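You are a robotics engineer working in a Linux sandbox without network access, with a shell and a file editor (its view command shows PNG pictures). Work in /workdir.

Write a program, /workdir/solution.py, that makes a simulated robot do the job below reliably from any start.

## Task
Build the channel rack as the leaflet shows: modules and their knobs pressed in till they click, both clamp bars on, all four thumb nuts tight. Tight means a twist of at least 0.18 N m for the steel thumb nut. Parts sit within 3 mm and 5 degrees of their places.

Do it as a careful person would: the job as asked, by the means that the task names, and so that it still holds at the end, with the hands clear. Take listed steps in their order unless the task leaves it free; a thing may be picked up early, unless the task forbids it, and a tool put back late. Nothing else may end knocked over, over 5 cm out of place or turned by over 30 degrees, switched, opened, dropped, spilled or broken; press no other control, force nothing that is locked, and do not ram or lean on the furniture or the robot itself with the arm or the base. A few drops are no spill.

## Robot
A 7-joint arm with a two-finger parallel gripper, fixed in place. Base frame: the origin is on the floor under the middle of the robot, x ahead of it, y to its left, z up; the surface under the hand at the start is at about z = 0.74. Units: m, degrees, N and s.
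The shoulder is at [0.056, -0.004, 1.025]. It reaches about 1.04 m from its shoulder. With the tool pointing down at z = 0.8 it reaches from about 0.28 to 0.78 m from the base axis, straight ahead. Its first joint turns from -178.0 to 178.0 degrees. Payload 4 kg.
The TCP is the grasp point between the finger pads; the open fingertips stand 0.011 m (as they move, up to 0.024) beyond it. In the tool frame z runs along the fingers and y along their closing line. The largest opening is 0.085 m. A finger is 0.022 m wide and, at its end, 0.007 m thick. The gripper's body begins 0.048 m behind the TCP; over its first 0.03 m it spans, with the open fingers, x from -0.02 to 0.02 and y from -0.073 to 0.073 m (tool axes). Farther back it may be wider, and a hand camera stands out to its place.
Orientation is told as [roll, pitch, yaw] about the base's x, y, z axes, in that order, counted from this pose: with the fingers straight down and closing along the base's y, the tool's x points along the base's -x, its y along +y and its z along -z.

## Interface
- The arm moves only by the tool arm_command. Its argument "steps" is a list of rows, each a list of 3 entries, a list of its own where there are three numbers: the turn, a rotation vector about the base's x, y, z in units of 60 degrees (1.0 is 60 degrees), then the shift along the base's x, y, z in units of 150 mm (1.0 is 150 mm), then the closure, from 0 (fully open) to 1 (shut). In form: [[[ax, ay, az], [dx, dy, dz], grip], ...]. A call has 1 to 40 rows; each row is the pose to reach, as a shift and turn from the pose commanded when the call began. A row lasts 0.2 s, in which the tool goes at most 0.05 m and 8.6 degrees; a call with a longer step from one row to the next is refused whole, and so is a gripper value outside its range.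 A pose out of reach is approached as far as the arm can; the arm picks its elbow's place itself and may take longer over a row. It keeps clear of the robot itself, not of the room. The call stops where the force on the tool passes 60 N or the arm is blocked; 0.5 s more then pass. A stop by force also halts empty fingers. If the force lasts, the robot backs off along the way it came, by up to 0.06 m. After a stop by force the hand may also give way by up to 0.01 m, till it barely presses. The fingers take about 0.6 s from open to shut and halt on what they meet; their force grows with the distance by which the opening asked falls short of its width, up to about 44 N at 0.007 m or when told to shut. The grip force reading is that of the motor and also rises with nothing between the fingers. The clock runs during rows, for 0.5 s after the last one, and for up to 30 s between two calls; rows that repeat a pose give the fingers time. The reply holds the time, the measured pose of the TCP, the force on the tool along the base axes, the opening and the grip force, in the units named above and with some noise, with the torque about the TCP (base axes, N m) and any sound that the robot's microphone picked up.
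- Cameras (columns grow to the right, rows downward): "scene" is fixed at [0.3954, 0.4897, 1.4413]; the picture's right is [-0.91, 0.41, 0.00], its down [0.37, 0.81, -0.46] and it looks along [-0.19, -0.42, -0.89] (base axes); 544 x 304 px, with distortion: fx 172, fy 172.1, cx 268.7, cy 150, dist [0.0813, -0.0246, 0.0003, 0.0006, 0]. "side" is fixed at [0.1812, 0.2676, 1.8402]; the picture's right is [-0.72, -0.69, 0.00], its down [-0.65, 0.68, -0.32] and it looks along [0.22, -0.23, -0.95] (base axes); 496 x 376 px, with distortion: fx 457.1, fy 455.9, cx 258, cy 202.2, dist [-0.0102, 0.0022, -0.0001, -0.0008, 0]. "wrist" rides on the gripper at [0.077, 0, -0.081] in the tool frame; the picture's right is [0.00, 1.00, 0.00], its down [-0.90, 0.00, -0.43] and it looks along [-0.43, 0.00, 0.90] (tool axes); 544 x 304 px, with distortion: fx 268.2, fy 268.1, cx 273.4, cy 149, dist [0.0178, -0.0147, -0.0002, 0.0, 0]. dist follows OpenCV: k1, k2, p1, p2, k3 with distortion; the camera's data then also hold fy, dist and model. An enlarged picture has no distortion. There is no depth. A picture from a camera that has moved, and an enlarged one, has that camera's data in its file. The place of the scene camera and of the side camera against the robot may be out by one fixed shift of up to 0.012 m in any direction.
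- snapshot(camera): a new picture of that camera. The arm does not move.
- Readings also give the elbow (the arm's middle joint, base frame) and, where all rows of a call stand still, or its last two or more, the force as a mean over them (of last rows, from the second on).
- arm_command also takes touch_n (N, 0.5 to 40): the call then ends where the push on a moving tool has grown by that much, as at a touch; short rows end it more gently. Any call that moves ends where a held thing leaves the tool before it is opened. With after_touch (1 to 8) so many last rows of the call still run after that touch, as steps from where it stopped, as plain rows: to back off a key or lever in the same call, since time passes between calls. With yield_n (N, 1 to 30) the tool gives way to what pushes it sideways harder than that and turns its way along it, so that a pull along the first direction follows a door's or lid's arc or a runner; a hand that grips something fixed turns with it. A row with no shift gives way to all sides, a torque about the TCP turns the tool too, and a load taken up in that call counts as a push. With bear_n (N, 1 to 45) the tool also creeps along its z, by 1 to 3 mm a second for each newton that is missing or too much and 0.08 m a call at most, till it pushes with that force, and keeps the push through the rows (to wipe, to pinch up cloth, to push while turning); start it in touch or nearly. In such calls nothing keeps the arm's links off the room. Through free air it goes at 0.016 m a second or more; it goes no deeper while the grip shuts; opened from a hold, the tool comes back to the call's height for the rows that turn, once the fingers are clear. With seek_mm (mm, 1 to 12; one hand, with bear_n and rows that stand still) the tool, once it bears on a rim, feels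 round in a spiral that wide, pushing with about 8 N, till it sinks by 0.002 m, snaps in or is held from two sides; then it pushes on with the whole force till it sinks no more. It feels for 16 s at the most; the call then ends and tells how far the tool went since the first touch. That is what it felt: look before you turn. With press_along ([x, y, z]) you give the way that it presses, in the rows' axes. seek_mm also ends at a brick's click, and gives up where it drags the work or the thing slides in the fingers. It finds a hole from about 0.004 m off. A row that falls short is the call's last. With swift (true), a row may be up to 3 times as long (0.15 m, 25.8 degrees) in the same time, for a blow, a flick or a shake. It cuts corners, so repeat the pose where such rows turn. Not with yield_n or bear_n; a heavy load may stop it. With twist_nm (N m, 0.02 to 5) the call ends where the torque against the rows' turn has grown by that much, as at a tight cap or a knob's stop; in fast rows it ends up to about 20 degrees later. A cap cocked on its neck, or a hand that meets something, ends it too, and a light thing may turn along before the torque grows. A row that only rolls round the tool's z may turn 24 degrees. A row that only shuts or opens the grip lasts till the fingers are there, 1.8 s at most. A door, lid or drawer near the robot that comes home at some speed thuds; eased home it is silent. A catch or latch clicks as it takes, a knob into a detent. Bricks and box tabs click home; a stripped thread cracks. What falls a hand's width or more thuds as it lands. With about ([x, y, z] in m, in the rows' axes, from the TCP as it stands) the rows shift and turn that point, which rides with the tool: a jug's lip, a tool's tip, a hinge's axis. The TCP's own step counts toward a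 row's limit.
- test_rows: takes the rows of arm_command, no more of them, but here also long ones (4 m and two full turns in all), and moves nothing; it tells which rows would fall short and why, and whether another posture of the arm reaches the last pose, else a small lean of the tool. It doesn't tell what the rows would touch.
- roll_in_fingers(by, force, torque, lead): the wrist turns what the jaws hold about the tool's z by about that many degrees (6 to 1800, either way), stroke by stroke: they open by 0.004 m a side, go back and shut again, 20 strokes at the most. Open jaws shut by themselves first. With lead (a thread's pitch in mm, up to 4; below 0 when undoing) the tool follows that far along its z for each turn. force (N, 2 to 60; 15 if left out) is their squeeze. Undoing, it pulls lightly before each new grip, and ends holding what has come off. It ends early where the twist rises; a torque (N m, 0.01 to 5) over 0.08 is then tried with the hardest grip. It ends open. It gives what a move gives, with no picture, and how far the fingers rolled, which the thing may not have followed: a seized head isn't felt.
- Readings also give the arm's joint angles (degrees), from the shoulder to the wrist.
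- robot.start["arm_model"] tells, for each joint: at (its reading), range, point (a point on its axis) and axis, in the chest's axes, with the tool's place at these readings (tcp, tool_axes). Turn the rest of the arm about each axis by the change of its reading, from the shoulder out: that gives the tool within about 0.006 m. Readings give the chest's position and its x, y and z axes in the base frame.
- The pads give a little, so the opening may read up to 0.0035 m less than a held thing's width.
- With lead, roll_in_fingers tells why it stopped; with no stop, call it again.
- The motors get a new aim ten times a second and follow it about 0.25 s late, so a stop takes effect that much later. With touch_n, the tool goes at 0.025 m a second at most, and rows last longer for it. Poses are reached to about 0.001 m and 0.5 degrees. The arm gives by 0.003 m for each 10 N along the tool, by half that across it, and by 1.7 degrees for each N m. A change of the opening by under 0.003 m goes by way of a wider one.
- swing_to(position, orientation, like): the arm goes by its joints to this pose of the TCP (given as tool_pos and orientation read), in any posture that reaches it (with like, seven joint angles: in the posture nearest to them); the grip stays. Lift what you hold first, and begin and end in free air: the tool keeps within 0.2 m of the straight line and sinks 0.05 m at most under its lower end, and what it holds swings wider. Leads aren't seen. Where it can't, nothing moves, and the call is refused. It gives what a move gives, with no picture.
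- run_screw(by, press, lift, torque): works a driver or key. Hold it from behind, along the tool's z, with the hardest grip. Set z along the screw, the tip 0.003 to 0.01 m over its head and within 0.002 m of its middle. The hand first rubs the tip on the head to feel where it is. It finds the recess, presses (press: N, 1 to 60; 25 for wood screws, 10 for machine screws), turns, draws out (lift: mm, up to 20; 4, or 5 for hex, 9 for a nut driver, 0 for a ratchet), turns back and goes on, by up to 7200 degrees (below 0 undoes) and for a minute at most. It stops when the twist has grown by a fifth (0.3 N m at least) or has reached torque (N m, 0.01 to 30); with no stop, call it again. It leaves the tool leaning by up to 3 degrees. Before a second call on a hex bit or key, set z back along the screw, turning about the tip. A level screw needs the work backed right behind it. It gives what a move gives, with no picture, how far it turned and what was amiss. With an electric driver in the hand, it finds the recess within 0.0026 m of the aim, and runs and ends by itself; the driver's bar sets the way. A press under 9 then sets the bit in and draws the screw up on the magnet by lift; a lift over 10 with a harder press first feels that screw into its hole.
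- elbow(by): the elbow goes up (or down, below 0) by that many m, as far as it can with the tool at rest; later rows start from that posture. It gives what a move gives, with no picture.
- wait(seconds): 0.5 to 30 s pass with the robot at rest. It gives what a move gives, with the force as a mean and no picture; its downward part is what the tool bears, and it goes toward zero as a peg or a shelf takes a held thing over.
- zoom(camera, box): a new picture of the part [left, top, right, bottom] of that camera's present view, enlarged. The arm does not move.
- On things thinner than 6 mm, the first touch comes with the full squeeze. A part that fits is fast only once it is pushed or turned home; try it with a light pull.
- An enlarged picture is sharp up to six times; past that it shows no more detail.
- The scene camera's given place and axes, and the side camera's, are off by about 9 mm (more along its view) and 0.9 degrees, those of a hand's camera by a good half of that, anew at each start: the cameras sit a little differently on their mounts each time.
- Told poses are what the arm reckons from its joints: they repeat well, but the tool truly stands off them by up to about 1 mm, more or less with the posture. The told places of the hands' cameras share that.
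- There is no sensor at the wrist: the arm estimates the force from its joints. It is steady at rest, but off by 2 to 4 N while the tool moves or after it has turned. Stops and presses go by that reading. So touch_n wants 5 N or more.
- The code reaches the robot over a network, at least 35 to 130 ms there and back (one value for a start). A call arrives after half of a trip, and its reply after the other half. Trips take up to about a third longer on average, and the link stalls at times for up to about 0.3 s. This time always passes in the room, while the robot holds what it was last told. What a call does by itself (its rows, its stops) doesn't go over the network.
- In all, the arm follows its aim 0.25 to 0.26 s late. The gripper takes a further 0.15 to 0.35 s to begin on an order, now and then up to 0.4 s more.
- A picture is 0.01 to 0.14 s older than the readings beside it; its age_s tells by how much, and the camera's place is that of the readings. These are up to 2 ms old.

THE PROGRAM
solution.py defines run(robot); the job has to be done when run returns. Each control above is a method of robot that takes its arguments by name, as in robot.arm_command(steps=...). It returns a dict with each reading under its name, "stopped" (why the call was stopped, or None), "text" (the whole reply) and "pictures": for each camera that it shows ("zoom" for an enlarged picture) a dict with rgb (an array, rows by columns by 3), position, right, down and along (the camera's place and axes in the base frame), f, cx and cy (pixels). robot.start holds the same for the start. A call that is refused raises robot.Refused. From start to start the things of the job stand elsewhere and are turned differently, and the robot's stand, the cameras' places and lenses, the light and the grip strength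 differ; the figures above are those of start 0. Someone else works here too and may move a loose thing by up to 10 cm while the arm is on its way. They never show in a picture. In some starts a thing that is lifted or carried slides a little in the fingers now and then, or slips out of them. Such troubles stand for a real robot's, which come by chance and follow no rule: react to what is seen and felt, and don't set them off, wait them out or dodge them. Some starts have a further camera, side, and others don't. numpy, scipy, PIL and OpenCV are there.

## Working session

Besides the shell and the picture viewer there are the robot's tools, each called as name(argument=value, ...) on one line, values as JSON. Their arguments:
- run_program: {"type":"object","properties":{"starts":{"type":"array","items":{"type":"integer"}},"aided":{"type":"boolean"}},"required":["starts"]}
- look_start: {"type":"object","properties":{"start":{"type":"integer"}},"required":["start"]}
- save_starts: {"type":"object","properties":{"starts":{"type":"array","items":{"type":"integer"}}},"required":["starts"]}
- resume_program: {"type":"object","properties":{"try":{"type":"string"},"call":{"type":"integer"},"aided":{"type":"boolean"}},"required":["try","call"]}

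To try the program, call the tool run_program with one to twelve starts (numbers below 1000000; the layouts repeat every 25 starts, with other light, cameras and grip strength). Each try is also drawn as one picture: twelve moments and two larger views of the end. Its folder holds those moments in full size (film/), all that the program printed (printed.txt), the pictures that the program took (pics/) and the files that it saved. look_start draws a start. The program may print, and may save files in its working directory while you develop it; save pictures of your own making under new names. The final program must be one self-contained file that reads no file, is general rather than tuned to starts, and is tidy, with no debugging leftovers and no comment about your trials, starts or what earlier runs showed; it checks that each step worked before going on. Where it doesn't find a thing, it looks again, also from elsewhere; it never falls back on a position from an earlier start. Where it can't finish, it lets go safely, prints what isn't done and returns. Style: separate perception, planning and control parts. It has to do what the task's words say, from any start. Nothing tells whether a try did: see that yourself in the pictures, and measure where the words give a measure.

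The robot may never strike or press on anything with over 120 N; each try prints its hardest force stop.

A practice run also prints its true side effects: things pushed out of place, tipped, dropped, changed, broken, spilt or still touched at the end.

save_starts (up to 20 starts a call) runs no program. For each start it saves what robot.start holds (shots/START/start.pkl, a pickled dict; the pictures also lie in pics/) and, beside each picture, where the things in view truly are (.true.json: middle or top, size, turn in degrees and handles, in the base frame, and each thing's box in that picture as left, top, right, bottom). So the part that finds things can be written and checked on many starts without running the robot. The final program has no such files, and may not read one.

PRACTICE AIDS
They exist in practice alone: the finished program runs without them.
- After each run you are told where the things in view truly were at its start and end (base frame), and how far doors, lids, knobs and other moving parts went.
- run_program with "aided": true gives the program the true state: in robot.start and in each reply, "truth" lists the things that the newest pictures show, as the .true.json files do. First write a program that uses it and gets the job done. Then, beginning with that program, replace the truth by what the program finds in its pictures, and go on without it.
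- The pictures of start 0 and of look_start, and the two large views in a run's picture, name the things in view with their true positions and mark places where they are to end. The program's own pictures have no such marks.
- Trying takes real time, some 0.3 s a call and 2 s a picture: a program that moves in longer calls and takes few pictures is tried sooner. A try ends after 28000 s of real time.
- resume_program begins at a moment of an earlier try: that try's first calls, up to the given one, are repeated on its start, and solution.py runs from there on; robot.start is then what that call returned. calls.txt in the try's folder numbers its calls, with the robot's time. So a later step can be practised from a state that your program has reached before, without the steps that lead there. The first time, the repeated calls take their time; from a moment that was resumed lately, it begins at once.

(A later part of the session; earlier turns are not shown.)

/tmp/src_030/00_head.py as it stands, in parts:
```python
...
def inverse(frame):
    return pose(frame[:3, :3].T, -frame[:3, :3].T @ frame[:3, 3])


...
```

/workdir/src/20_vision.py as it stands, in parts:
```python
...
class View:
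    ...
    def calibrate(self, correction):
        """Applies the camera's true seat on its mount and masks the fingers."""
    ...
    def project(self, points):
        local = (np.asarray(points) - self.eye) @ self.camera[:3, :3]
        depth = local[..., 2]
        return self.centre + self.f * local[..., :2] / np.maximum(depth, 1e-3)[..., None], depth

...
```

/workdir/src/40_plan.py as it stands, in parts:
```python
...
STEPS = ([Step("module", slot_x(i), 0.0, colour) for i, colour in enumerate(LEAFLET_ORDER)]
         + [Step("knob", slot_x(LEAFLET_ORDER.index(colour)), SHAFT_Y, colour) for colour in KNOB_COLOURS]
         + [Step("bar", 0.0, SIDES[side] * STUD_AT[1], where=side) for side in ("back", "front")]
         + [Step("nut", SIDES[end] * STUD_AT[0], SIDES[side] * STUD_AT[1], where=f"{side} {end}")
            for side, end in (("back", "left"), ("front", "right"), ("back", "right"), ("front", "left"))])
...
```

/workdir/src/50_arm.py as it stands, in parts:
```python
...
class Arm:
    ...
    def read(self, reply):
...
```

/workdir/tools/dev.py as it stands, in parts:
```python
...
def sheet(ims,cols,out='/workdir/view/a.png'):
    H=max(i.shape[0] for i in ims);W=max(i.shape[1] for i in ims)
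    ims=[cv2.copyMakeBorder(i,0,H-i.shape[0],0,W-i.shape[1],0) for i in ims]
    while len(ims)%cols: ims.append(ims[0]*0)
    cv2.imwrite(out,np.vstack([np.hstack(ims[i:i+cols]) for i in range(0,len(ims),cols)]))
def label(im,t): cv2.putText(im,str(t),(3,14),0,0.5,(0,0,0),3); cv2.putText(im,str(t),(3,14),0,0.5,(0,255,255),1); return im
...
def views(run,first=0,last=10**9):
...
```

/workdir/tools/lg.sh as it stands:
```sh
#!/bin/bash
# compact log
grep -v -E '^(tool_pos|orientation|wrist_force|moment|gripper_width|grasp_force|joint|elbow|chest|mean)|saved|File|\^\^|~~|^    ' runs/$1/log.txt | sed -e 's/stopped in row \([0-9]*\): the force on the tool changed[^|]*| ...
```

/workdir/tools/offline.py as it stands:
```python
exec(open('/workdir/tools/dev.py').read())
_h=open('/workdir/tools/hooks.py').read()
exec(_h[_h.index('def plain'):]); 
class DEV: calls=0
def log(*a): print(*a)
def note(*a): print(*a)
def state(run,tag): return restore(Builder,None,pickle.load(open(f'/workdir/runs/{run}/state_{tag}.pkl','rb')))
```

run_program(starts=[100,101,103], aided=true)

```text
start 100: the program ran to its end; ended at 773 s after 344 calls; force stops 0; side effects: mr nut1 on the floor; picture: runs/031_start100/film.png
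truly, at the start (base frame, m): rack case middle [0.483, -0.045, 0.785], turned -91.0 degrees; clamp bar middle [0.319, -0.05, 0.761], turned -90.0 degrees; clamp bar middle [0.369, -0.05, 0.761], turned -90.0 degrees; white power module middle [0.501, -0.333, 0.781], turned -14.0 degrees; red preamp module middle [0.378, 0.207, 0.781], turned -90.0 degrees; yellow gate module middle [0.54, 0.28, 0.781], turned -90.0 degrees; blue equaliser module middle [0.516, 0.448, 0.777], turned 88.0 degrees; orange compressor module middle [0.662, 0.207, 0.78], turned 96.0 degrees; purple delay module middle [0.617, 0.103, 0.777], turned 179.0 degrees; green output module middle [0.378, 0.332, 0.781], turned 127.0 degrees; red knob middle [0.45, -0.484, 0.753], turned -99.0 degrees; yellow knob middle [0.267, -0.333, 0.749], turned 17.0 degrees; blue knob middle [0.397, -0.551, 0.749], turned 27.0 degrees; orange knob middle [0.488, -0.556, 0.749], turned 32.0 degrees; purple knob middle [0.303, -0.542, 0.749], turned -107.0 degrees; green knob middle [0.686, -0.319, 0.749], turned -1.0 degrees
truly, at the end (base frame, m): rack case middle [0.483, -0.045, 0.785], turned -91.0 degrees; clamp bar middle [0.276, -0.053, 0.753], turned -68.0 degrees; clamp bar middle [0.487, -0.088, 0.809], turned -105.0 degrees; white power module middle [0.426, -0.302, 0.785], turned -125.0 degrees; red preamp module middle [0.324, -0.379, 0.769], turned -154.0 degrees; yellow gate module middle [0.357, -0.312, 0.781], turned -131.0 degrees; blue equaliser module middle [0.296, -0.016, 0.773], turned -111.0 degrees; orange compressor module middle [0.662, 0.207, 0.78], turned 96.0 degrees; purple delay module middle [0.617, 0.103, 0.777], turned 179.0 degrees; green output module middle [0.378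, 0.332, 0.781], turned 127.0 degrees; red knob middle [0.427, -0.421, 0.753], turned -70.0 degrees; yellow knob middle [0.341, -0.339, 0.791], turned -66.0 degrees; blue knob middle [0.385, -0.457, 0.753], turned 26.0 degrees; orange knob middle [0.471, -0.619, 0.749], turned 33.0 degrees; purple knob middle [0.493, 0.005, 0.76], turned 1.0 degrees; green knob middle [0.686, -0.319, 0.749], turned -1.0 degrees

start 101: the program ran to its end; ended at 796 s after 363 calls; force stops 1, the hardest at 70 N; side effects: none; picture: runs/031_start101/film.png
truly, at the start (base frame, m): rack case middle [0.459, -0.395, 0.785], turned -138.0 degrees; clamp bar middle [0.334, -0.26, 0.761], turned -136.0 degrees; clamp bar middle [0.369, -0.296, 0.761], turned -136.0 degrees; white power module middle [0.289, -0.673, 0.781], turned -37.0 degrees; red preamp module middle [0.518, -0.099, 0.781], turned 48.0 degrees; yellow gate module middle [0.755, -0.147, 0.781], turned 61.0 degrees; blue equaliser module middle [0.657, -0.024, 0.781], turned -135.0 degrees; orange compressor module middle [0.62, -0.204, 0.781], turned 27.0 degrees; purple delay module middle [0.844, -0.046, 0.777], turned -121.0 degrees; green output module middle [0.605, -0.076, 0.781], turned -135.0 degrees; red knob middle [0.412, -0.806, 0.749], turned -141.0 degrees; yellow knob middle [0.399, -0.614, 0.749], turned 22.0 degrees; blue knob middle [0.165, -0.588, 0.753], turned 133.0 degrees; orange knob middle [0.199, -0.316, 0.749], turned -34.0 degrees; purple knob middle [0.159, -0.415, 0.753], turned 94.0 degrees; green knob middle [0.179, -0.444, 0.753], turned 110.0 degrees
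truly, at the end (base frame, m): rack case middle [0.459, -0.395, 0.785], turned -138.0 degrees; clamp bar middle [0.334, -0.26, 0.761], turned -136.0 degrees; clamp bar middle [0.374, -0.492, 0.849], turned -136.0 degrees; white power module middle [0.166, -0.619, 0.775], turned 165.0 degrees; red preamp module middle [0.285, -0.641, 0.764], turned 151.0 degrees; yellow gate module middle [0.083, -0.632, 0.776], turned 165.0 degrees; blue equaliser module middle [0.356, -0.468, 0.823], turned -142.0 degrees; orange compressor module middle [0.62, -0.204, 0.781], turned 27.0 degrees; purple delay module middle [0.844, -0.046, 0.777], turned -121.0 degrees; green output module middle [0.605, -0.076, 0.781], turned -135.0 degrees; red knob middle [0.365, -0.443, 0.849], turned -97.0 degrees; yellow knob middle [0.286, -0.561, 0.753], turned -105.0 degrees; blue knob middle [0.148, -0.596, 0.753], turned 135.0 degrees; orange knob middle [0.149, -0.461, 0.753], turned -61.0 degrees; purple knob middle [0.158, -0.428, 0.753], turned 95.0 degrees; green knob middle [0.179, -0.457, 0.753], turned 111.0 degrees

start 103: the program ran to its end; ended at 773 s after 370 calls; force stops 0; side effects: mr preamp knob on the floor; mr gate knob on the floor; picture: runs/031_start103/film.png
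truly, at the start (base frame, m): rack case middle [0.585, -0.144, 0.785], turned -89.0 degrees; clamp bar middle [0.419, -0.15, 0.761], turned -90.0 degrees; clamp bar middle [0.469, -0.15, 0.761], turned -90.0 degrees; white power module middle [0.653, -0.428, 0.781], turned -102.0 degrees; red preamp module middle [0.49, 0.382, 0.777], turned -63.0 degrees; yellow gate module middle [0.655, 0.361, 0.777], turned -96.0 degrees; blue equaliser module middle [0.478, 0.253, 0.781], turned -90.0 degrees; orange compressor module middle [0.668, 0.124, 0.781], turned -55.0 degrees; purple delay module middle [0.64, 0.253, 0.781], turned -90.0 degrees; green output module middle [0.453, 0.118, 0.781], turned -63.0 degrees; red knob middle [0.68, -0.528, 0.753], turned 179.0 degrees; yellow knob middle [0.361, -0.553, 0.749], turned 35.0 degrees; blue knob middle [0.395, -0.606, 0.749], turned 7.0 degrees; orange knob middle [0.467, -0.659, 0.749], turned 61.0 degrees; purple knob middle [0.467, -0.487, 0.753], turned -7.0 degrees; green knob middle [0.703, -0.182, 0.749], turned -91.0 degrees
truly, at the end (base frame, m): rack case middle [0.585, -0.144, 0.785], turned -89.0 degrees; clamp bar middle [0.419, -0.15, 0.761], turned -90.0 degrees; clamp bar middle [0.499, -0.149, 0.745], turned -90.0 degrees; white power module middle [0.693, -0.113, 0.777], turned 4.0 degrees; red preamp module middle [0.68, 0.007, 0.786], turned -2.0 degrees; yellow gate module middle [0.608, 0.374, 0.777], turned -97.0 degrees; blue equaliser module middle [0.536, -0.059, 0.824], turned -75.0 degrees; orange compressor module middle [0.668, 0.124, 0.781], turned -55.0 degrees; purple delay module middle [0.64, 0.253, 0.781], turned -90.0 degrees; green output module middle [0.453, 0.118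, 0.781], turned -63.0 degrees; red knob middle [-0.356, -0.603, 0.01], turned 11.0 degrees; yellow knob middle [0.539, -0.623, 0.009], turned -123.0 degrees; blue knob middle [0.444, -0.622, 0.749], turned 21.0 degrees; orange knob middle [0.373, -0.347, 0.75], turned 66.0 degrees; purple knob middle [0.549, -0.232, 0.76], turned 93.0 degrees; green knob middle [0.703, -0.182, 0.749], turned -91.0 degrees
```

```bash
cd /workdir; for s in 100 101 103; do echo == $s; tools/lg.sh 031_start$s 200 | grep -E "rack\?|calibr|survey|TROUBLE|UNWIND|ODD|stage|wind|lean|side|back|end|Error|stopped|reach|colour" | head -40; done; grep DROP runs/031_start101/log.txt | head -2 | cut -c1-700
```

```text
== 100
[4 11s] rack? 0.8103070175438597 0.8786127167630058 [484.11 -39.23 792.31 0.58 -0.14 -91.25]
[27 52s] calibrated 6 53.88158161152927
[54 85s] survey 2 19 False
[74 149s] ODD cmd [37.4, 37.0, 78.9, 93.8, -7.1, 71.1, -76.9]
[74 149s] UNWIND [ 37.4 37. 78.9 93.8 -7.1 71.1 -76.9]
[75 150s] ODD cmd [37.4, 37.0, 78.9, 93.8, -7.1, 71.1, -76.9]
[99 205s] ODD cmd [35.7, 34.1, 73.9, 93.6, -3.3, 71.0, -81.0]
[99 205s] UNWIND [ 35.7 34.1 73.9 93.6 -3.3 71. -81. ]
[100 206s] ODD cmd [35.8, 34.1, 74.0, 93.6, -3.2, 71.0, -81.0]
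[125 265s] ODD cmd [38.7, 42.1, 86.5, 93.8, -14.0, 72.7, -70.0]
[125 265s] UNWIND [ 38.7 42.1 86.5 93.8 -14. 72.7 -70. ]
[126 266s] ODD cmd [38.7, 42.0, 86.5, 93.9, -14.0, 72.7, -70.0]
[142 317s] cmd 17 {} pos [451. 40.1 968.3] F [2.1, -1.3, -3.0] M [-0.27, 0.01, 0.06] w 0.012 | None | out of reach, approached as far as the arm can: row 16 (row 16: joint 6 at its end (1 is at the sh
[145 321s] cmd 4 {} pos [450.6 40.2 971.9] F [2.1, -0.9, -1.0] M [-0.24, -0.03, -0.02] w 0.0601 | None | out of reach, approached as far as the arm can: row 1 (row 1: joint 6 at its end (1 is at the s
[153 338s] ODD cmd [96.3, 26.2, 71.5, 101.1, 6.0, 70.4, -92.5]
[153 338s] UNWIND [ 96.3 26.2 71.5 101.1 6. 70.4 -92.5]
[154 338s] ODD cmd [96.3, 26.2, 71.5, 101.1, 6.0, 70.4, -92.5]
[166 371s] cmd 15 {} pos [ 434.3 -429.2 847.4] F [0.4, 0.8, -0.6] M [-0.21, 0.01, -0.05] w 0.02 | None | out of reach, approached as far as the arm can: row 9 (row 9: joint 6 at its end (1 is at the s
[169 375s] cmd 4 {} pos [ 433.8 -427.6 863.3] F [-0.1, 0.8, -0.4] M [-0.22, -0.01, -0.1] w 0.0601 | None | out of reach, approached as far as the arm can: row 2 (row 2: joint 6 at its end (1 is at the
[178 392s] ODD cmd [14.1, 52.0, 76.2, 75.7, -22.4, 74.7, -66.7]
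[178 392s] UNWIND [ 14.1 52. 76.2 75.7 -22.4 74.7 -66.7]
[179 392s] ODD cmd [14.1, 51.9, 76.2, 75.8, -22.4, 74.7, -66.7]
[205 447s] ODD cmd [34.0, 44.4, 85.9, 99.0, -16.8, 67.8, -69.4]
[205 447s] UNWIND [ 34. 44.4 85.9 99. -16.8 67.8 -69.4]
[206 448s] ODD cmd [34.0, 44.4, 85.9, 99.0, -16.8, 67.8, -69.4]
[239 512s] TROUBLE orange knob the fingers missed it
[262 563s] ODD cmd [84.5, 31.8, 73.9, 104.2, -0.5, 64.5, -87.5]
[262 563s] UNWIND [ 84.5 31.8 73.9 104.2 -0.5 64.5 -87.5]
[263 564s] ODD cmd [84.5, 31.8, 73.9, 104.2, -0.5, 64.4, -87.5]
[268 575s] TROUBLE back left nut there is no way to grasp it
[288 623s] ODD cmd [40.6, 42.9, 86.5, 102.5, -14.9, 66.4, -71.8]
[288 623s] UNWIND [ 40.6 42.9 86.5 102.5 -14.9 66.4 -71.8]
[289 624s] ODD cmd [40.6, 42.9, 86.5, 102.5, -14.9, 66.4, -71.8]
[294 634s] TROUBLE back right nut there is no way to grasp it
[295 638s] TROUBLE front left nut there is no way to grasp it
[318 687s] ODD cmd [71.1, 38.5, 75.8, 99.7, -8.1, 65.0, -79.3]
[318 687s] UNWIND [ 71.1 38.5 75.8 99.7 -8.1 65. -79.3]
[319 688s] ODD cmd [71.1, 38.5, 75.8, 99.8, -8.1, 65.0, -79.3]
[324 698s] DROP back bar 310 324 [485.65 -89.27 881.59] [{'name': 'clamp bar', 'centre': [0.276, -0.053, 0.753], 'size': [0.348, 0.016, 0.01], 'yaw': -68.0, 'tilt': 5, 'foot_top_z': [0.733, 0.773]}, {
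[326 706s] lean 0 [-6.4 20.8 -0.2 99.3 0.1 60. -0.2]
== 101
[4 12s] rack? 0.8179190751445087 1.0 [ 459.07 -388.66 802.68 0.14 0.08 -137.58]
[16 37s] ODD cmd [32.6, 45.9, 79.4, 110.9, -29.0, 36.9, -34.9]
[16 37s] UNWIND [ 32.6 45.9 79.4 110.9 -29. 36.9 -34.9]
[17 38s] ODD cmd [35.1, 43.1, 84.4, 107.3, -25.0, 43.0, -35.7]
[26 56s] calibrated 8 60.02317100129441
[53 90s] survey 2 19 True
[63 136s] cmd 14 {} pos [ 227.3 -606.7 909.5] F [2.1, -2.2, -3.9] M [0.27, 0.07, -0.02] w 0.012 | None | out of reach, approached as far as the arm can: row 6 (row 6: joint 6 at its end (1 is at the s
[66 140s] cmd 4 {} pos [ 227.6 -606.5 912.8] F [0.5, -2.8, -2.9] M [0.38, -0.07, -0.17] w 0.0599 | None | out of reach, approached as far as the arm can: row 1 (row 1: joint 6 at its end (1 is at the 
[92 208s] cmd 4 {} pos [ 228.6 -605.7 892.3] F [2.8, 0.8, -0.7] M [-0.27, 0.26, 0.1] w 0.0599 | None | out of reach, approached as far as the arm can: row 1 (row 1: joint 4, 6 at its end (1 is at the 
[115 270s] cmd 9 {} pos [ 226.7 -607.1 910.9] F [4.0, 2.4, -2.2] M [-0.38, 0.39, 0.34] w 0.012 | None | out of reach, approached as far as the arm can: row 5 (row 5: joint 6 at its end (1 is at the sh
[118 274s] cmd 4 {} pos [ 226. -606.4 916.5] F [5.4, 3.1, -2.1] M [-0.5, 0.8, 0.21] w 0.0599 | None | out of reach, approached as far as the arm can: row 2 (row 2: joint 4, 6 at its end (1 is at the s
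[160 362s] ODD cmd [-111.1, 38.4, -56.9, 121.3, -54.3, -7.7, 93.9]
[160 362s] UNWIND [-111.1 38.4 -56.9 121.3 -54.3 -7.7 93.9]
[163 373s] ODD cmd [-108.3, 35.9, -51.5, 121.3, -23.2, -4.6, 61.5]
[164 378s] ODD elbow [-84.1, 26.1, -16.1, 122.0, 75.1, -18.8, -43.4]
[165 382s] ODD cmd [-93.0, 48.3, -11.6, 87.4, 128.1, -70.4, -82.6]
[166 383s] ODD cmd [-93.0, 48.4, -11.6, 87.3, 128.1, -70.5, -82.6]
[167 385s] ODD wait [-93.0, 48.3, -11.6, 87.3, 128.1, -70.5, -82.6]
[168 386s] ODD cmd [-93.2, 43.6, -12.0, 85.5, 129.0, -74.2, -88.1]
[169 389s] ODD cmd [-81.5, 12.7, -0.3, 116.7, 140.1, -38.8, -97.4]
[169 389s] UNWIND [-81.5 12.7 -0.3 116.7 140.1 -38.8 -97.4]
[170 390s] ODD cmd [-83.1, 14.3, -2.2, 111.7, 143.4, -41.3, -101.3]
[193 448s] cmd 2 {} pos [ 276.8 -562.4 872. ] F [-4.38, 16.76, 51.79] M [-0.11, 0.0, -0.09] w 0.0549 | stopped in row 1: the force on the tool passed its limit at 70 N (the readi | heard: thud stops s
[204 467s] ODD cmd [-12.3, 52.3, 70.0, 68.2, -20.4, 76.6, -69.4]
[204 467s] UNWIND [-12.3 52.3 70. 68.2 -20.4 76.6 -69.4]
[205 468s] ODD cmd [-12.3, 52.3, 70.0, 68.2, -20.4, 76.6, -69.4]
[213 483s] TROUBLE blue knob it is not where it was seen
[233 526s] ODD cmd [-4.3, 47.0, 79.9, 89.8, -18.2, 70.0, -68.6]
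[233 526s] UNWIND [ -4.3 47. 79.9 89.8 -18.2 70. -68.6]
[234 527s] ODD cmd [-4.3, 46.9, 79.9, 89.8, -18.2, 70.0, -68.6]
[245 550s] TROUBLE purple knob the fingers met something
[253 561s] TROUBLE back left nut the fingers met something
[266 586s] cmd 4 {} pos [ 194.1 -505.6 840.7] F [-1.4, -0.2, -0.1] M [-0.14, -0.22, -0.24] w 0.0599 | None | out of reach, approached as far as the arm can: row 2 (row 2: joint 6 at its end (1 is at t
[267 587s] cmd 22 {} pos [ 194.6 -505.8 856.7] F [-1.4, 0.7, -0.4] M [-0.09, -0.07, -0.18] w 0.0599 | None | out of reach, approached as far as the arm can: row 2 (row 2: joint 6 at its end (1 is at t
[267 587s] UNWIND [-73.9 71.6 6.2 28.2 -4.7 117.4 1.9]
[268 588s] cmd 9 {} pos [ 193.3 -504.4 872. ] F [-1.6, -0.3, -0.3] M [-0.11, -0.33, -0.17] w 0.0599 | None | out of reach, approached as far as the arm can: row 3 (row 3: joint 6 at its end (1 is at t
[291 632s] cmd 16 {} pos [ 128.9 -523.8 839.7] F [-0.5, -5.8, -1.1] M [0.62, 0.04, -0.05] w 0.0252 | None | out of reach, approached as far as the arm can: row 12 (row 12: joint 6 at its end (1 is at 
[294 636s] cmd 4 {} pos [ 128.1 -522.7 850.8] F [-0.6, -5.6, -3.0] M [0.74, 0.07, -0.29] w 0.0599 | None | out of reach, approached as far as the arm can: row 2 (row 2: joint 6 at its end (1 is at the
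[295 637s] cmd 21 {} pos [ 128.5 -520.2 868. ] F [-0.6, -2.3, -0.7] M [0.25, 0.14, -0.14] w 0.0599 | None | out of reach, approached as far as the arm can: row 2 (row 2: joint 6 at its end (1 is at th
[295 637s] UNWIND [-81.7 70.3 4.3 28.4 -3.2 117.4 1.4]
== 103
[1 8s] ODD cmd [125.2, -20.0, 128.4, 61.4, 11.9, 93.4, 18.0]
[2 10s] ODD cmd [128.7, -18.2, 135.5, 62.3, 15.0, 89.5, -8.0]
[4 13s] ODD cmd [126.6, -20.1, 130.6, 61.2, 13.0, 90.1, 10.7]
[5 13s] rack? 0.8140655105973025 1.0 [ 588.5 -146.18 817.66 0.59 -0.38 -88.71]
[6 16s] ODD cmd [123.1, -18.9, 131.1, 77.8, 11.6, 74.9, 10.9]
[6 16s] UNWIND [123.1 -18.9 131.1 77.8 11.6 74.9 10.9]
[7 17s] ODD cmd [123.1, -18.9, 131.1, 77.8, 11.6, 74.9, 10.9]
[20 48s] ODD cmd [59.5, 23.1, 70.5, 125.7, -9.0, 16.1, -27.1]
[20 48s] UNWIND [ 59.5 23.1 70.5 125.7 -9. 16.1 -27.1]
[31 67s] calibrated 8 58.138768931844375
[57 100s] survey 2 19 True
[87 186s] cmd 12 {} pos [695.9 -56.1 880.9] F [3.5, 1.2, -0.3] M [-0.17, 0.43, -0.16] w 0.0119 | None | out of reach, approached as far as the arm can: row 6 (row 6: the arm is stretched; short by 0.0
[90 191s] cmd 4 {} pos [695.2 -55.4 887.8] F [3.1, -0.7, 1.7] M [0.16, 0.45, -0.16] w 0.0598 | None | out of reach, approached as far as the arm can: row 2 (row 2: joint 4, 6 at its end (1 is at the s
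[108 224s] cmd 34 {} pos [623. 357.2 917.7] F [0.8, -0.3, 0.5] M [-0.05, 0.09, -0.04] w 0.0 | stopped in row 8: the held thing left the tool; the commanded pose is now t | 
[108 224s] TROUBLE yellow module the arm stopped on its way
[118 245s] cmd 15 {} pos [571.2 -9.9 964.8] F [-0.2, 0.6, -1.7] M [0.01, -0.08, -0.08] w 0.0119 | None | out of reach, approached as far as the arm can: row 11 (row 11: joint 6 at its end (1 is at the
[121 249s] cmd 4 {} pos [571.2 -10.7 973.7] F [2.1, 0.5, -0.1] M [-0.01, 0.37, -0.03] w 0.0598 | None | out of reach, approached as far as the arm can: row 2 (row 2: joint 6 at its end (1 is at the sh
[122 254s] ODD cmd [-108.8, 45.1, -82.5, 135.9, -2.9, 12.5, 70.7]
[122 254s] UNWIND [-108.8 45.1 -82.5 135.9 -2.9 12.5 70.7]
[123 255s] ODD cmd [-109.6, 43.6, -84.2, 128.4, -3.5, 20.7, 69.4]
[125 265s] ODD cmd [-106.0, 35.4, -71.7, 135.7, -45.3, 19.2, 114.2]
[156 324s] ODD cmd [13.9, 50.0, 70.0, 73.1, -18.0, 74.8, -70.2]
[156 324s] UNWIND [ 13.9 50. 70. 73.1 -18. 74.8 -70.2]
[157 325s] ODD cmd [13.9, 50.0, 70.0, 73.1, -18.0, 74.8, -70.2]
[170 357s] cmd 14 {} pos [ 445.5 -427.3 857.1] F [-0.1, 1.6, -0.2] M [-0.16, -0.01, 0.03] w 0.0201 | None | out of reach, approached as far as the arm can: row 9 (row 9: joint 6 at its end (1 is at th
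[173 362s] cmd 4 {} pos [ 443.9 -426.8 882.5] F [0.3, 0.9, -1.4] M [0.03, 0.22, -0.09] w 0.0595 | None | out of reach, approached as far as the arm can: row 3 (row 3: joint 6 at its end (1 is at the s
[189 389s] TROUBLE blue knob the fingers missed it
[202 414s] cmd 4 {} pos [ 432.8 -430.3 861.3] F [0.5, 0.3, 0.6] M [-0.15, 0.16, -0.03] w 0.0595 | None | out of reach, approached as far as the arm can: row 1 (row 1: joint 6 at its end (1 is at the s
[210 429s] ODD cmd [13.0, 50.4, 72.9, 75.4, -19.6, 74.3, -69.0]
[210 429s] UNWIND [ 13. 50.4 72.9 75.4 -19.6 74.3 -69. ]
[211 430s] ODD cmd [13.0, 50.3, 72.8, 75.4, -19.6, 74.3, -69.0]
[228 467s] cmd 4 {} pos [ 585.1 -231. 899.7] F [-0.1, 0.1, -0.3] M [-0.11, -0.01, -0.19] w 0.0605 | None | out of reach, approached as far as the arm can: row 1 (row 1: joint 6 at its end (1 is at the
[259 527s] ODD cmd [19.1, 49.1, 71.2, 77.0, -17.5, 73.3, -70.6]
[259 527s] UNWIND [ 19.1 49.1 71.2 77. -17.5 73.3 -70.6]
[260 528s] ODD cmd [19.1, 49.1, 71.2, 77.0, -17.5, 73.3, -70.6]
[265 538s] DROP back left nut 250 265 [ 463.96 -387.49 852.93] []
[296 598s] cmd 13 {} pos [ 448.1 -401.2 842.6] F [-1.9, -0.9, -1.1] M [0.01, -0.17, -0.27] w 0.0255 | None | out of reach, approached as far as the arm can: row 11 (row 11: joint 6 at its end (1 is at
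[299 602s] cmd 4 {} pos [ 446. -399.5 858.6] F [0.2, 0.4, -1.2] M [-0.13, 0.16, -0.14] w 0.0605 | None | out of reach, approached as far as the arm can: row 2 (row 2: joint 6 at its end (1 is at the s
[308 618s] ODD cmd [19.0, 52.6, 78.8, 78.1, -24.2, 74.7, -65.0]
[308 618s] UNWIND [ 19. 52.6 78.8 78.1 -24.2 74.7 -65. ]
[76 157s] DROP white module 66 76 [ 226.6  -605.7   909.59] [{'name': 'white power module', 'centre': [0.201, -0.615, 0.781], 'size': [0.041, 0.128, 0.075], 'yaw': 148.0, 'tilt': 0, 'foot_top_z': [0.744, 0.819]}]
[103 226s] DROP red module 92 103 [ 228.04 -605.08  892.39] [{'name': 'red preamp module', 'centre': [0.286, -0.626, 0.764], 'size': [0.041, 0.128, 0.075], 'yaw': 150.0, 'tilt': 87, 'foot_top_z': [0.741, 0.786]}]
```

```bash
cd /workdir && for s in 100 101 103; do echo == $s; tools/lg.sh 031_start$s 130 | grep -A60 "lean 0" | grep -v ODD; done; for s in 100 101 103; do grep DROP runs/031_start$s/log.txt | sed -e "s/'size'[^]]*],//g" -e "s/'name'://g" -e "s/'foot_top_z'[^]]*]//g" -e 's/  */ /g' | cut -c1-230; done
```

```text
== 100
[326 706s] lean 0 [-6.4 20.8 -0.2 99.3 0.1 60. -0.2]
[327 709s] lean 30 [-6.4 20.7 -0.1 99.2 0. 30.1 0.1]
[328 711s] lean 60 [-6.4 20.7 -0.2 99.3 -0.1 -0.1 0.1]
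[329 714s] lean 85 [ -6.5 20.8 -0.3 99.2 0. -24.9 -0.1]
[330 716s] side [-59. 42.8 -65.6 89. 72.2 -13.1 -33. ]
[331 719s] back [-63.5 60. -89.8 91.7 63.5 34.5 -23.8]
[332 722s] back [-47. 35.9 -65.2 97.9 83.2 34.2 -66. ]
[333 725s] wind True [-40.21 32.36 -54.33 94.8 97.67 14.16 -26.64] [-39.2 31.8 -52.6 94.4 95.4 13.2 -25.2]
[334 727s] wind True [-33.41 28.82 -43.47 91.71 112.13 -5.88 12.72] [-32.2 28.4 -41.4 91.4 109.4 -7. 14.7]
[335 730s] wind True [-26.62 25.27 -32.6 88.61 126.6 -25.91 52.09] [-25.3 25. -30.5 88.5 124.6 -26.6 53.4]
[336 733s] wind True [-19.83 21.73 -21.73 85.52 141.07 -45.95 91.45] [-19.7 21.7 -21.7 85.4 141.4 -45.8 91.1]
[337 736s] wind True [-13.04 18.19 -10.87 82.42 155.53 -65.99 130.81] [-13.4 18.3 -11.4 82.3 155.8 -65.9 130.6]
[338 738s] wind True [ -6.24 14.65 0. 79.33 170. -86.03 170.17] [ -6.6 14.8 -0.5 79. 170.3 -86.2 169.8]
[341 755s] UNWIND [ 63.2 38.8 119.3 109.8 133.6 -83.9 -119. ]
[344 773s] end [ -9.4 -1.1 -0.9 107.9 -2.1 58.3 8. ]
== 101
[345 733s] lean 0 [-44.6 20.7 0.6 99.7 -0.3 59.5 0.4]
[346 736s] cmd 11 {} pos [ 468.3 -405.8 992.1] F [-1.4, 0.8, -0.1] M [-0.23, 0.02, -0.01] w 0.0596 | None | stops so far: 1, the h
[346 736s] lean 30 [-44.6 20.8 0.7 99.4 -1.2 29.9 1.3]
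[347 738s] cmd 11 {} pos [ 548.8 -484.5 1104.7] F [-0.6, 2.3, -2.6] M [-0.35, -0.13, -0.34] w 0.0596 | None | stops so far: 1, the
[347 738s] lean 60 [-44.6 20.7 0.3 99.5 -2.1 -0.1 2.1]
[348 741s] cmd 9 {} pos [ 577.3 -513.6 1233.2] F [-1.0, -0.7, -1.1] M [0.03, 0.0, -0.1] w 0.0596 | None | stops so far: 1, the har
[348 741s] lean 85 [-46.1 20.8 -1.5 99.5 -0.6 -25.4 0.9]
[349 743s] cmd 8 {} pos [ 577.3 -513.8 1233.6] F [0.6, 0.3, -1.3] M [0.07, -0.25, -0.33] w 0.0596 | None | stops so far: 1, the ha
[349 743s] side [-98.2 43.5 -67.3 89. 71.7 -11.6 -31.9]
[350 746s] cmd 13 {} pos [ 527. -463. 1061.7] F [0.7, 1.4, -0.8] M [-0.2, 0.04, -0.31] w 0.0596 | None | stops so far: 1, the hard
[350 746s] back [-102.2 59.6 -89.5 91.9 63.3 34.2 -24.1]
[351 748s] cmd 8 {} pos [ 526.9 -463.6 1060.7] F [0.8, 0.6, -1.2] M [-0.1, -0.08, -0.32] w 0.0596 | None | stops so far: 1, the ha
[351 748s] back [-85.5 35.5 -64.3 97.9 82. 33.3 -64.9]
[352 751s] swing_to 0 {'position': [0.6059151589921701, -0.45185328387829077, 1.1260741042714584], 'orientation': [56.329152508157
[352 751s] wind True [-78.74 32.02 -53.58 94.83 96.67 13.44 -25.72] [-77.5 31. -51.1 94.8 95.7 12.1 -25.9]
[353 754s] swing_to 0 {'position': [0.6548042712119422, -0.39509378764664344, 1.1632071182447228], 'orientation': [67.484003546446
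[353 754s] wind True [-71.98 28.55 -42.87 91.77 111.33 -6.42 13.47] [-70.7 28. -40.7 91.7 109.3 -7.4 14.6]
[354 757s] swing_to 0 {'position': [0.6594690191459822, -0.32491635610515174, 1.1597466333682656], 'orientation': [40.653125256541
[354 757s] wind True [-65.21 25.07 -32.15 88.7 126. -26.28 52.65] [-64.7 24.9 -31.2 88.8 124.8 -26.6 53.5]
[355 760s] swing_to 0 {'position': [0.6131978005763326, -0.27353258589160856, 1.1288240573081436], 'orientation': [-22.98448265631
[355 760s] wind True [-58.45 21.59 -21.43 85.64 140.67 -46.14 91.83] [-57. 21.4 -19.3 85.5 139.8 -46.6 92.3]
[356 762s] swing_to 0 {'position': [0.5203956433153047, -0.25529131055950055, 1.1006493702229754], 'orientation': [-27.22700643555
[356 762s] wind True [-51.69 18.11 -10.72 82.57 155.33 -66. 131.01] [-51.2 17.9 -9.7 82.9 154.7 -65.8 131.4]
[357 765s] swing_to 0 {'position': [0.3957300197196474, -0.25936355694486685, 1.104475765010285], 'orientation': [-9.8229930274476
[357 765s] wind True [-44.93 14.64 0. 79.51 170. -85.86 170.2 ] [-44.1 14.5 1. 79.5 170. -85.8 170.3]
[358 773s] cmd 35 {} pos [ 410.5 -303.9 1080.7] F [0.4, -1.8, 0.5] M [0.29, 0.22, -0.02] w 0.0596 | None | stops so far: 1, the ha
[359 779s] cmd 27 {} pos [ 421.3 -351.5 1056.4] F [0.9, 2.3, 1.5] M [-0.41, 0.29, -0.08] w 0.0596 | None | stops so far: 1, the ha
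[360 782s] cmd 10 {} pos [ 421.7 -355.3 1054.3] F [-0.2, 4.6, 0.8] M [-0.67, 0.06, -0.16] w 0.0596 | None | stops so far: 1, the h
[360 782s] UNWIND [ 5.5 45. 98.8 88.4 125.2 -86.1 -138.5]
[361 782s] cmd 1 {} pos [ 421.6 -355.4 1054.3] F [-0.22, 4.63, 0.64] M [-0.59, 0.1, -0.1] w 0.0596 | None | stops so far: 1, the h
[362 794s] swing_to 0 {'position': [0.3598721010417735, -0.2948273627690807, 1.099878128910335], 'orientation': [1.272221872585406
[363 796s] cmd 6 {} pos [ 421.5 -355.7 1054.6] F [-1.5, 2.1, -0.1] M [-0.21, -0.04, 0.1] w 0.0596 | None | stops so far: 1, the ha
[363 796s] end [-43.1 16.8 1.6 86.8 0.2 61.5 -3.2]
== 103
[351 706s] lean 0 [-15.4 20.7 0.1 99.4 0.2 60. 0.1]
[352 708s] lean 30 [-15.7 20.7 0. 99.4 -0.4 30. 0.8]
[353 711s] lean 60 [-15.9 20.7 -0.5 98.9 -0.4 0.8 0.8]
[354 714s] lean 85 [-15.6 20.5 -0.1 99. -0.2 -24. 0.5]
[355 716s] side [-64.6 37.4 -55.2 88.9 76.8 -19.6 -43.9]
[356 719s] back [ -48.7 29.2 -25.6 92.7 126.8 -30.2 -112.8]
[357 722s] back [ -3.6 20.8 16.1 99.7 149.6 -11.6 -152.2]
[358 725s] wind True [ -5.11 20.03 14.09 97.15 152.15 -20.9 -111.9 ] [ -2.9 20.2 17.2 97.3 148.6 -21.4 -108.9]
[359 728s] wind True [ -6.62 19.26 12.08 94.6 154.7 -30.21 -71.61] [ -4.8 19.3 14.6 94.6 152.8 -30.8 -70. ]
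[360 730s] wind True [ -8.13 18.5 10.06 92.05 157.25 -39.51 -31.31] [ -7.9 18.5 10.4 92. 156.8 -39.6 -31. ]
[361 733s] wind True [ -9.64 17.73 8.05 89.5 159.8 -48.82 8.98] [ -9.1 17.8 8.4 89.3 160. -49. 8.7]
[362 736s] wind True [-11.15 16.96 6.04 86.95 162.35 -58.12 49.28] [-10.2 17.1 7.2 86.7 161.9 -58.5 49.4]
[363 739s] wind True [-12.67 16.19 4.03 84.4 164.9 -67.43 89.58] [-12.8 16.4 3.7 84.1 165. -67.7 89.4]
[364 742s] wind True [-14.18 15.43 2.01 81.85 167.45 -76.73 129.87] [-15.1 15.6 0.4 81.8 168. -76.6 129.3]
[365 744s] wind True [-15.69 14.66 0. 79.3 170. -86.04 170.17] [-17.4 14.8 -2.5 79. 170.6 -86.1 169.5]
[367 759s] UNWIND [ 30.6 40.4 95. 90.1 126.1 -86.7 -115.6]
[370 772s] end [-23.3 15.6 -3.3 88.4 -5. 62.1 22.8]
[79 160s] DROP white module 67 79 [ 372.03 -319.32 898.22] [{ 'white power module', 'centre': [0.426, -0.303, 0.784], 'yaw': -124.0, 'tilt': 7, }]
[104 216s] DROP red module 92 104 [ 371.72 -318.71 882.88] [{ 'red preamp module', 'centre': [0.316, -0.382, 0.769], 'yaw': -163.0, 'tilt': 81, }]
[130 275s] DROP yellow module 117 130 [ 371.13 -318.31 878.97] [{ 'yellow gate module', 'centre': [0.357, -0.312, 0.781], 'yaw': -131.0, 'tilt': 0, }]
[158 349s] DROP blue module 145 158 [450.23 39.97 968.66] [{ 'blue equaliser module', 'centre': [0.325, -0.009, 0.783], 'yaw': -38.0, 'tilt': 84, }]
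[184 402s] DROP red knob 169 184 [ 433.74 -429.15 847.57] [{ 'red knob', 'centre': [0.427, -0.421, 0.753], 'yaw': -70.0, 'tilt': 0, }]
[211 458s] DROP yellow knob 197 211 [ 335.73 -341.85 836.69] [{ 'yellow knob', 'centre': [0.341, -0.339, 0.791], 'yaw': -66.0, 'tilt': 99, }]
[234 501s] DROP blue knob 222 234 [ 393.2 -448.6 853.74] [{ 'blue knob', 'centre': [0.385, -0.457, 0.753], 'yaw': 26.0, 'tilt': 0, }]
[268 575s] DROP purple knob 253 268 [459.89 -29.6 884.55] [{ 'purple knob', 'centre': [0.493, 0.005, 0.76], 'yaw': 1.0, 'tilt': 88, }]
[294 634s] DROP front right nut 280 294 [ 336.57 -312.27 845.34] []
[324 698s] DROP back bar 310 324 [485.65 -89.27 881.59] [{ 'clamp bar', 'centre': [0.276, -0.053, 0.753], 'yaw': -68.0, 'tilt': 5, }, { 'clamp bar', 'centre': [0.487, -0.088, 0.809], 'yaw': -105.0, 'tilt': 0, }]
[76 157s] DROP white module 66 76 [ 226.6 -605.7 909.59] [{ 'white power module', 'centre': [0.201, -0.615, 0.781], 'yaw': 148.0, 'tilt': 0, }]
[103 226s] DROP red module 92 103 [ 228.04 -605.08 892.39] [{ 'red preamp module', 'centre': [0.286, -0.626, 0.764], 'yaw': 150.0, 'tilt': 87, }]
[129 293s] DROP yellow module 118 129 [ 226.06 -606.79 911. ] [{ 'yellow gate module', 'centre': [0.196, -0.628, 0.834], 'yaw': 149.0, 'tilt': 0, }]
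[152 339s] DROP blue module 140 152 [ 378.69 -407.3 953.28] [{ 'blue equaliser module', 'centre': [0.356, -0.466, 0.828], 'yaw': -141.0, 'tilt': 78, }]
[183 417s] DROP red knob 168 183 [ 346.7 -454.22 922.73] [{ 'red knob', 'centre': [0.368, -0.438, 0.849], 'yaw': -104.0, 'tilt': 13, }]
[210 478s] DROP yellow knob 195 210 [ 277.62 -560.85 869.95] [{ 'yellow knob', 'centre': [0.286, -0.552, 0.753], 'yaw': -106.0, 'tilt': 0, }]
[238 536s] DROP orange knob 226 238 [ 152.72 -484. 843.3 ] [{ 'orange knob', 'centre': [0.149, -0.46, 0.753], 'yaw': -62.0, 'tilt': 0, }]
[280 610s] DROP front right nut 266 280 [ 194.08 -505.34 827.68] []
[309 659s] DROP back right nut 294 309 [ 128.04 -523.21 839.61] []
[343 725s] DROP back bar 328 343 [ 375.11 -478.96 911.89] [{ 'clamp bar', 'centre': [0.334, -0.26, 0.761], 'yaw': -136.0, 'tilt': 0, }, { 'clamp bar', 'centre': [0.374, -0.492, 0.849], 'yaw': -136.0, 'tilt': 6, }]
[78 162s] DROP white module 68 78 [695.51 -57.56 892.87] [{ 'white power module', 'centre': [0.693, -0.111, 0.777], 'yaw': 4.0, 'tilt': 0, }]
[101 210s] DROP red module 90 101 [695.2 -56.75 881.33] [{ 'red preamp module', 'centre': [0.68, 0.007, 0.786], 'yaw': -2.0, 'tilt': 49, }]
[136 281s] DROP blue module 121 136 [570.59 -10.2 964.51] [{ 'blue equaliser module', 'centre': [0.536, -0.059, 0.824], 'yaw': -75.0, 'tilt': 87, }]
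[161 334s] DROP red knob 147 161 [ 462.45 -416.37 850.24] [{ 'red knob', 'centre': [-0.356, -0.603, 0.01], 'yaw': 11.0, 'tilt': 88, }]
[184 379s] DROP yellow knob 173 184 [ 444.7 -427.94 857.13] [{ 'yellow knob', 'centre': [0.539, -0.623, 0.009], 'yaw': -123.0, 'tilt': 0, }]
[216 440s] DROP orange knob 202 216 [ 432.12 -430.35 860.87] [{ 'orange knob', 'centre': [0.373, -0.347, 0.75], 'yaw': 66.0, 'tilt': 88, }]
[239 484s] DROP purple knob 228 239 [ 584.59 -231.39 899.86] [{ 'purple knob', 'centre': [0.549, -0.232, 0.76], 'yaw': 93.0, 'tilt': 88, }]
[265 538s] DROP back left nut 250 265 [ 463.96 -387.49 852.93] []
[288 579s] DROP front right nut 276 288 [ 463.17 -387.94 824.77] []
[313 628s] DROP back right nut 299 313 [ 446.86 -401.12 842.91] []
[337 673s] DROP front left nut 325 337 [ 605.7 -122.85 910.18] []
```

```bash
cd /workdir && cat > tools/drops.py <<'E'
exec(open('/workdir/tools/offline.py').read())
import ast
def drops():
    out=[]
    for run in ('031_start100','031_start101','031_start103'):
        L=open(f'/workdir/runs/{run}/log.txt').read().split('\n')
        for i,l in enumerate(L):
            m=re.match(r'\[\d+ \d+s\] DROP (.*?) (\d+) (\d+) \[(.*?)\] (.*)',l)
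            if m:
                name=m[1]; step=next(s for s in STEPS if str(s)==name); T=ast.literal_eval(m[5]); tag=L[i+1].split()[-1]
                out.append(dict(run=run,step=step,first=int(m[2]),last=int(m[3]),spot=np.array(m[4].split(),float)/1e3,truth=T[-1] if T else None,tag=tag))
    return out
_V={}
def drop_views(d):
    if d['run'] not in _V: _V[d['run']]=views(d['run'])
    V=[v for v in _V[d['run']] if d['first']<v.call<=d['last']]
    for v in V: v.calibrate(inverse(v.told)@v.camera)
    return V
E
cat > /tmp/a.py <<'E'
exec(open('tools/drops.py').read())
ims=[]
for n,d in enumerate(drops()):
    if d['step'].kind not in('knob','nut'): continue
    c=np.array(d['truth']['centre']) if d['truth'] else np.r_[d['spot'][:2],.75]
    if c[2]<.5 or (d['truth'] and d['truth']['tilt']==0): continue
    for v in drop_views(d)[1::2]:
        p=v.project(c)[0]; h=30 if d['truth'] else 90
        im=cv2.getRectSubPix(v.rgb,(2*h,2*h),tuple(map(float,p))); im=cv2.resize(im,(200,200),interpolation=cv2.INTER_CUBIC).clip(0,255).astype(np.uint8)[:,:,::-1].copy()
        ims.append(label(im,f"{n} {d['step'].kind} {d['truth']['tilt'] if d['truth'] else ''}"))
sheet(ims,6)
E
python3 /tmp/a.py
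```

```text
(no output)
```

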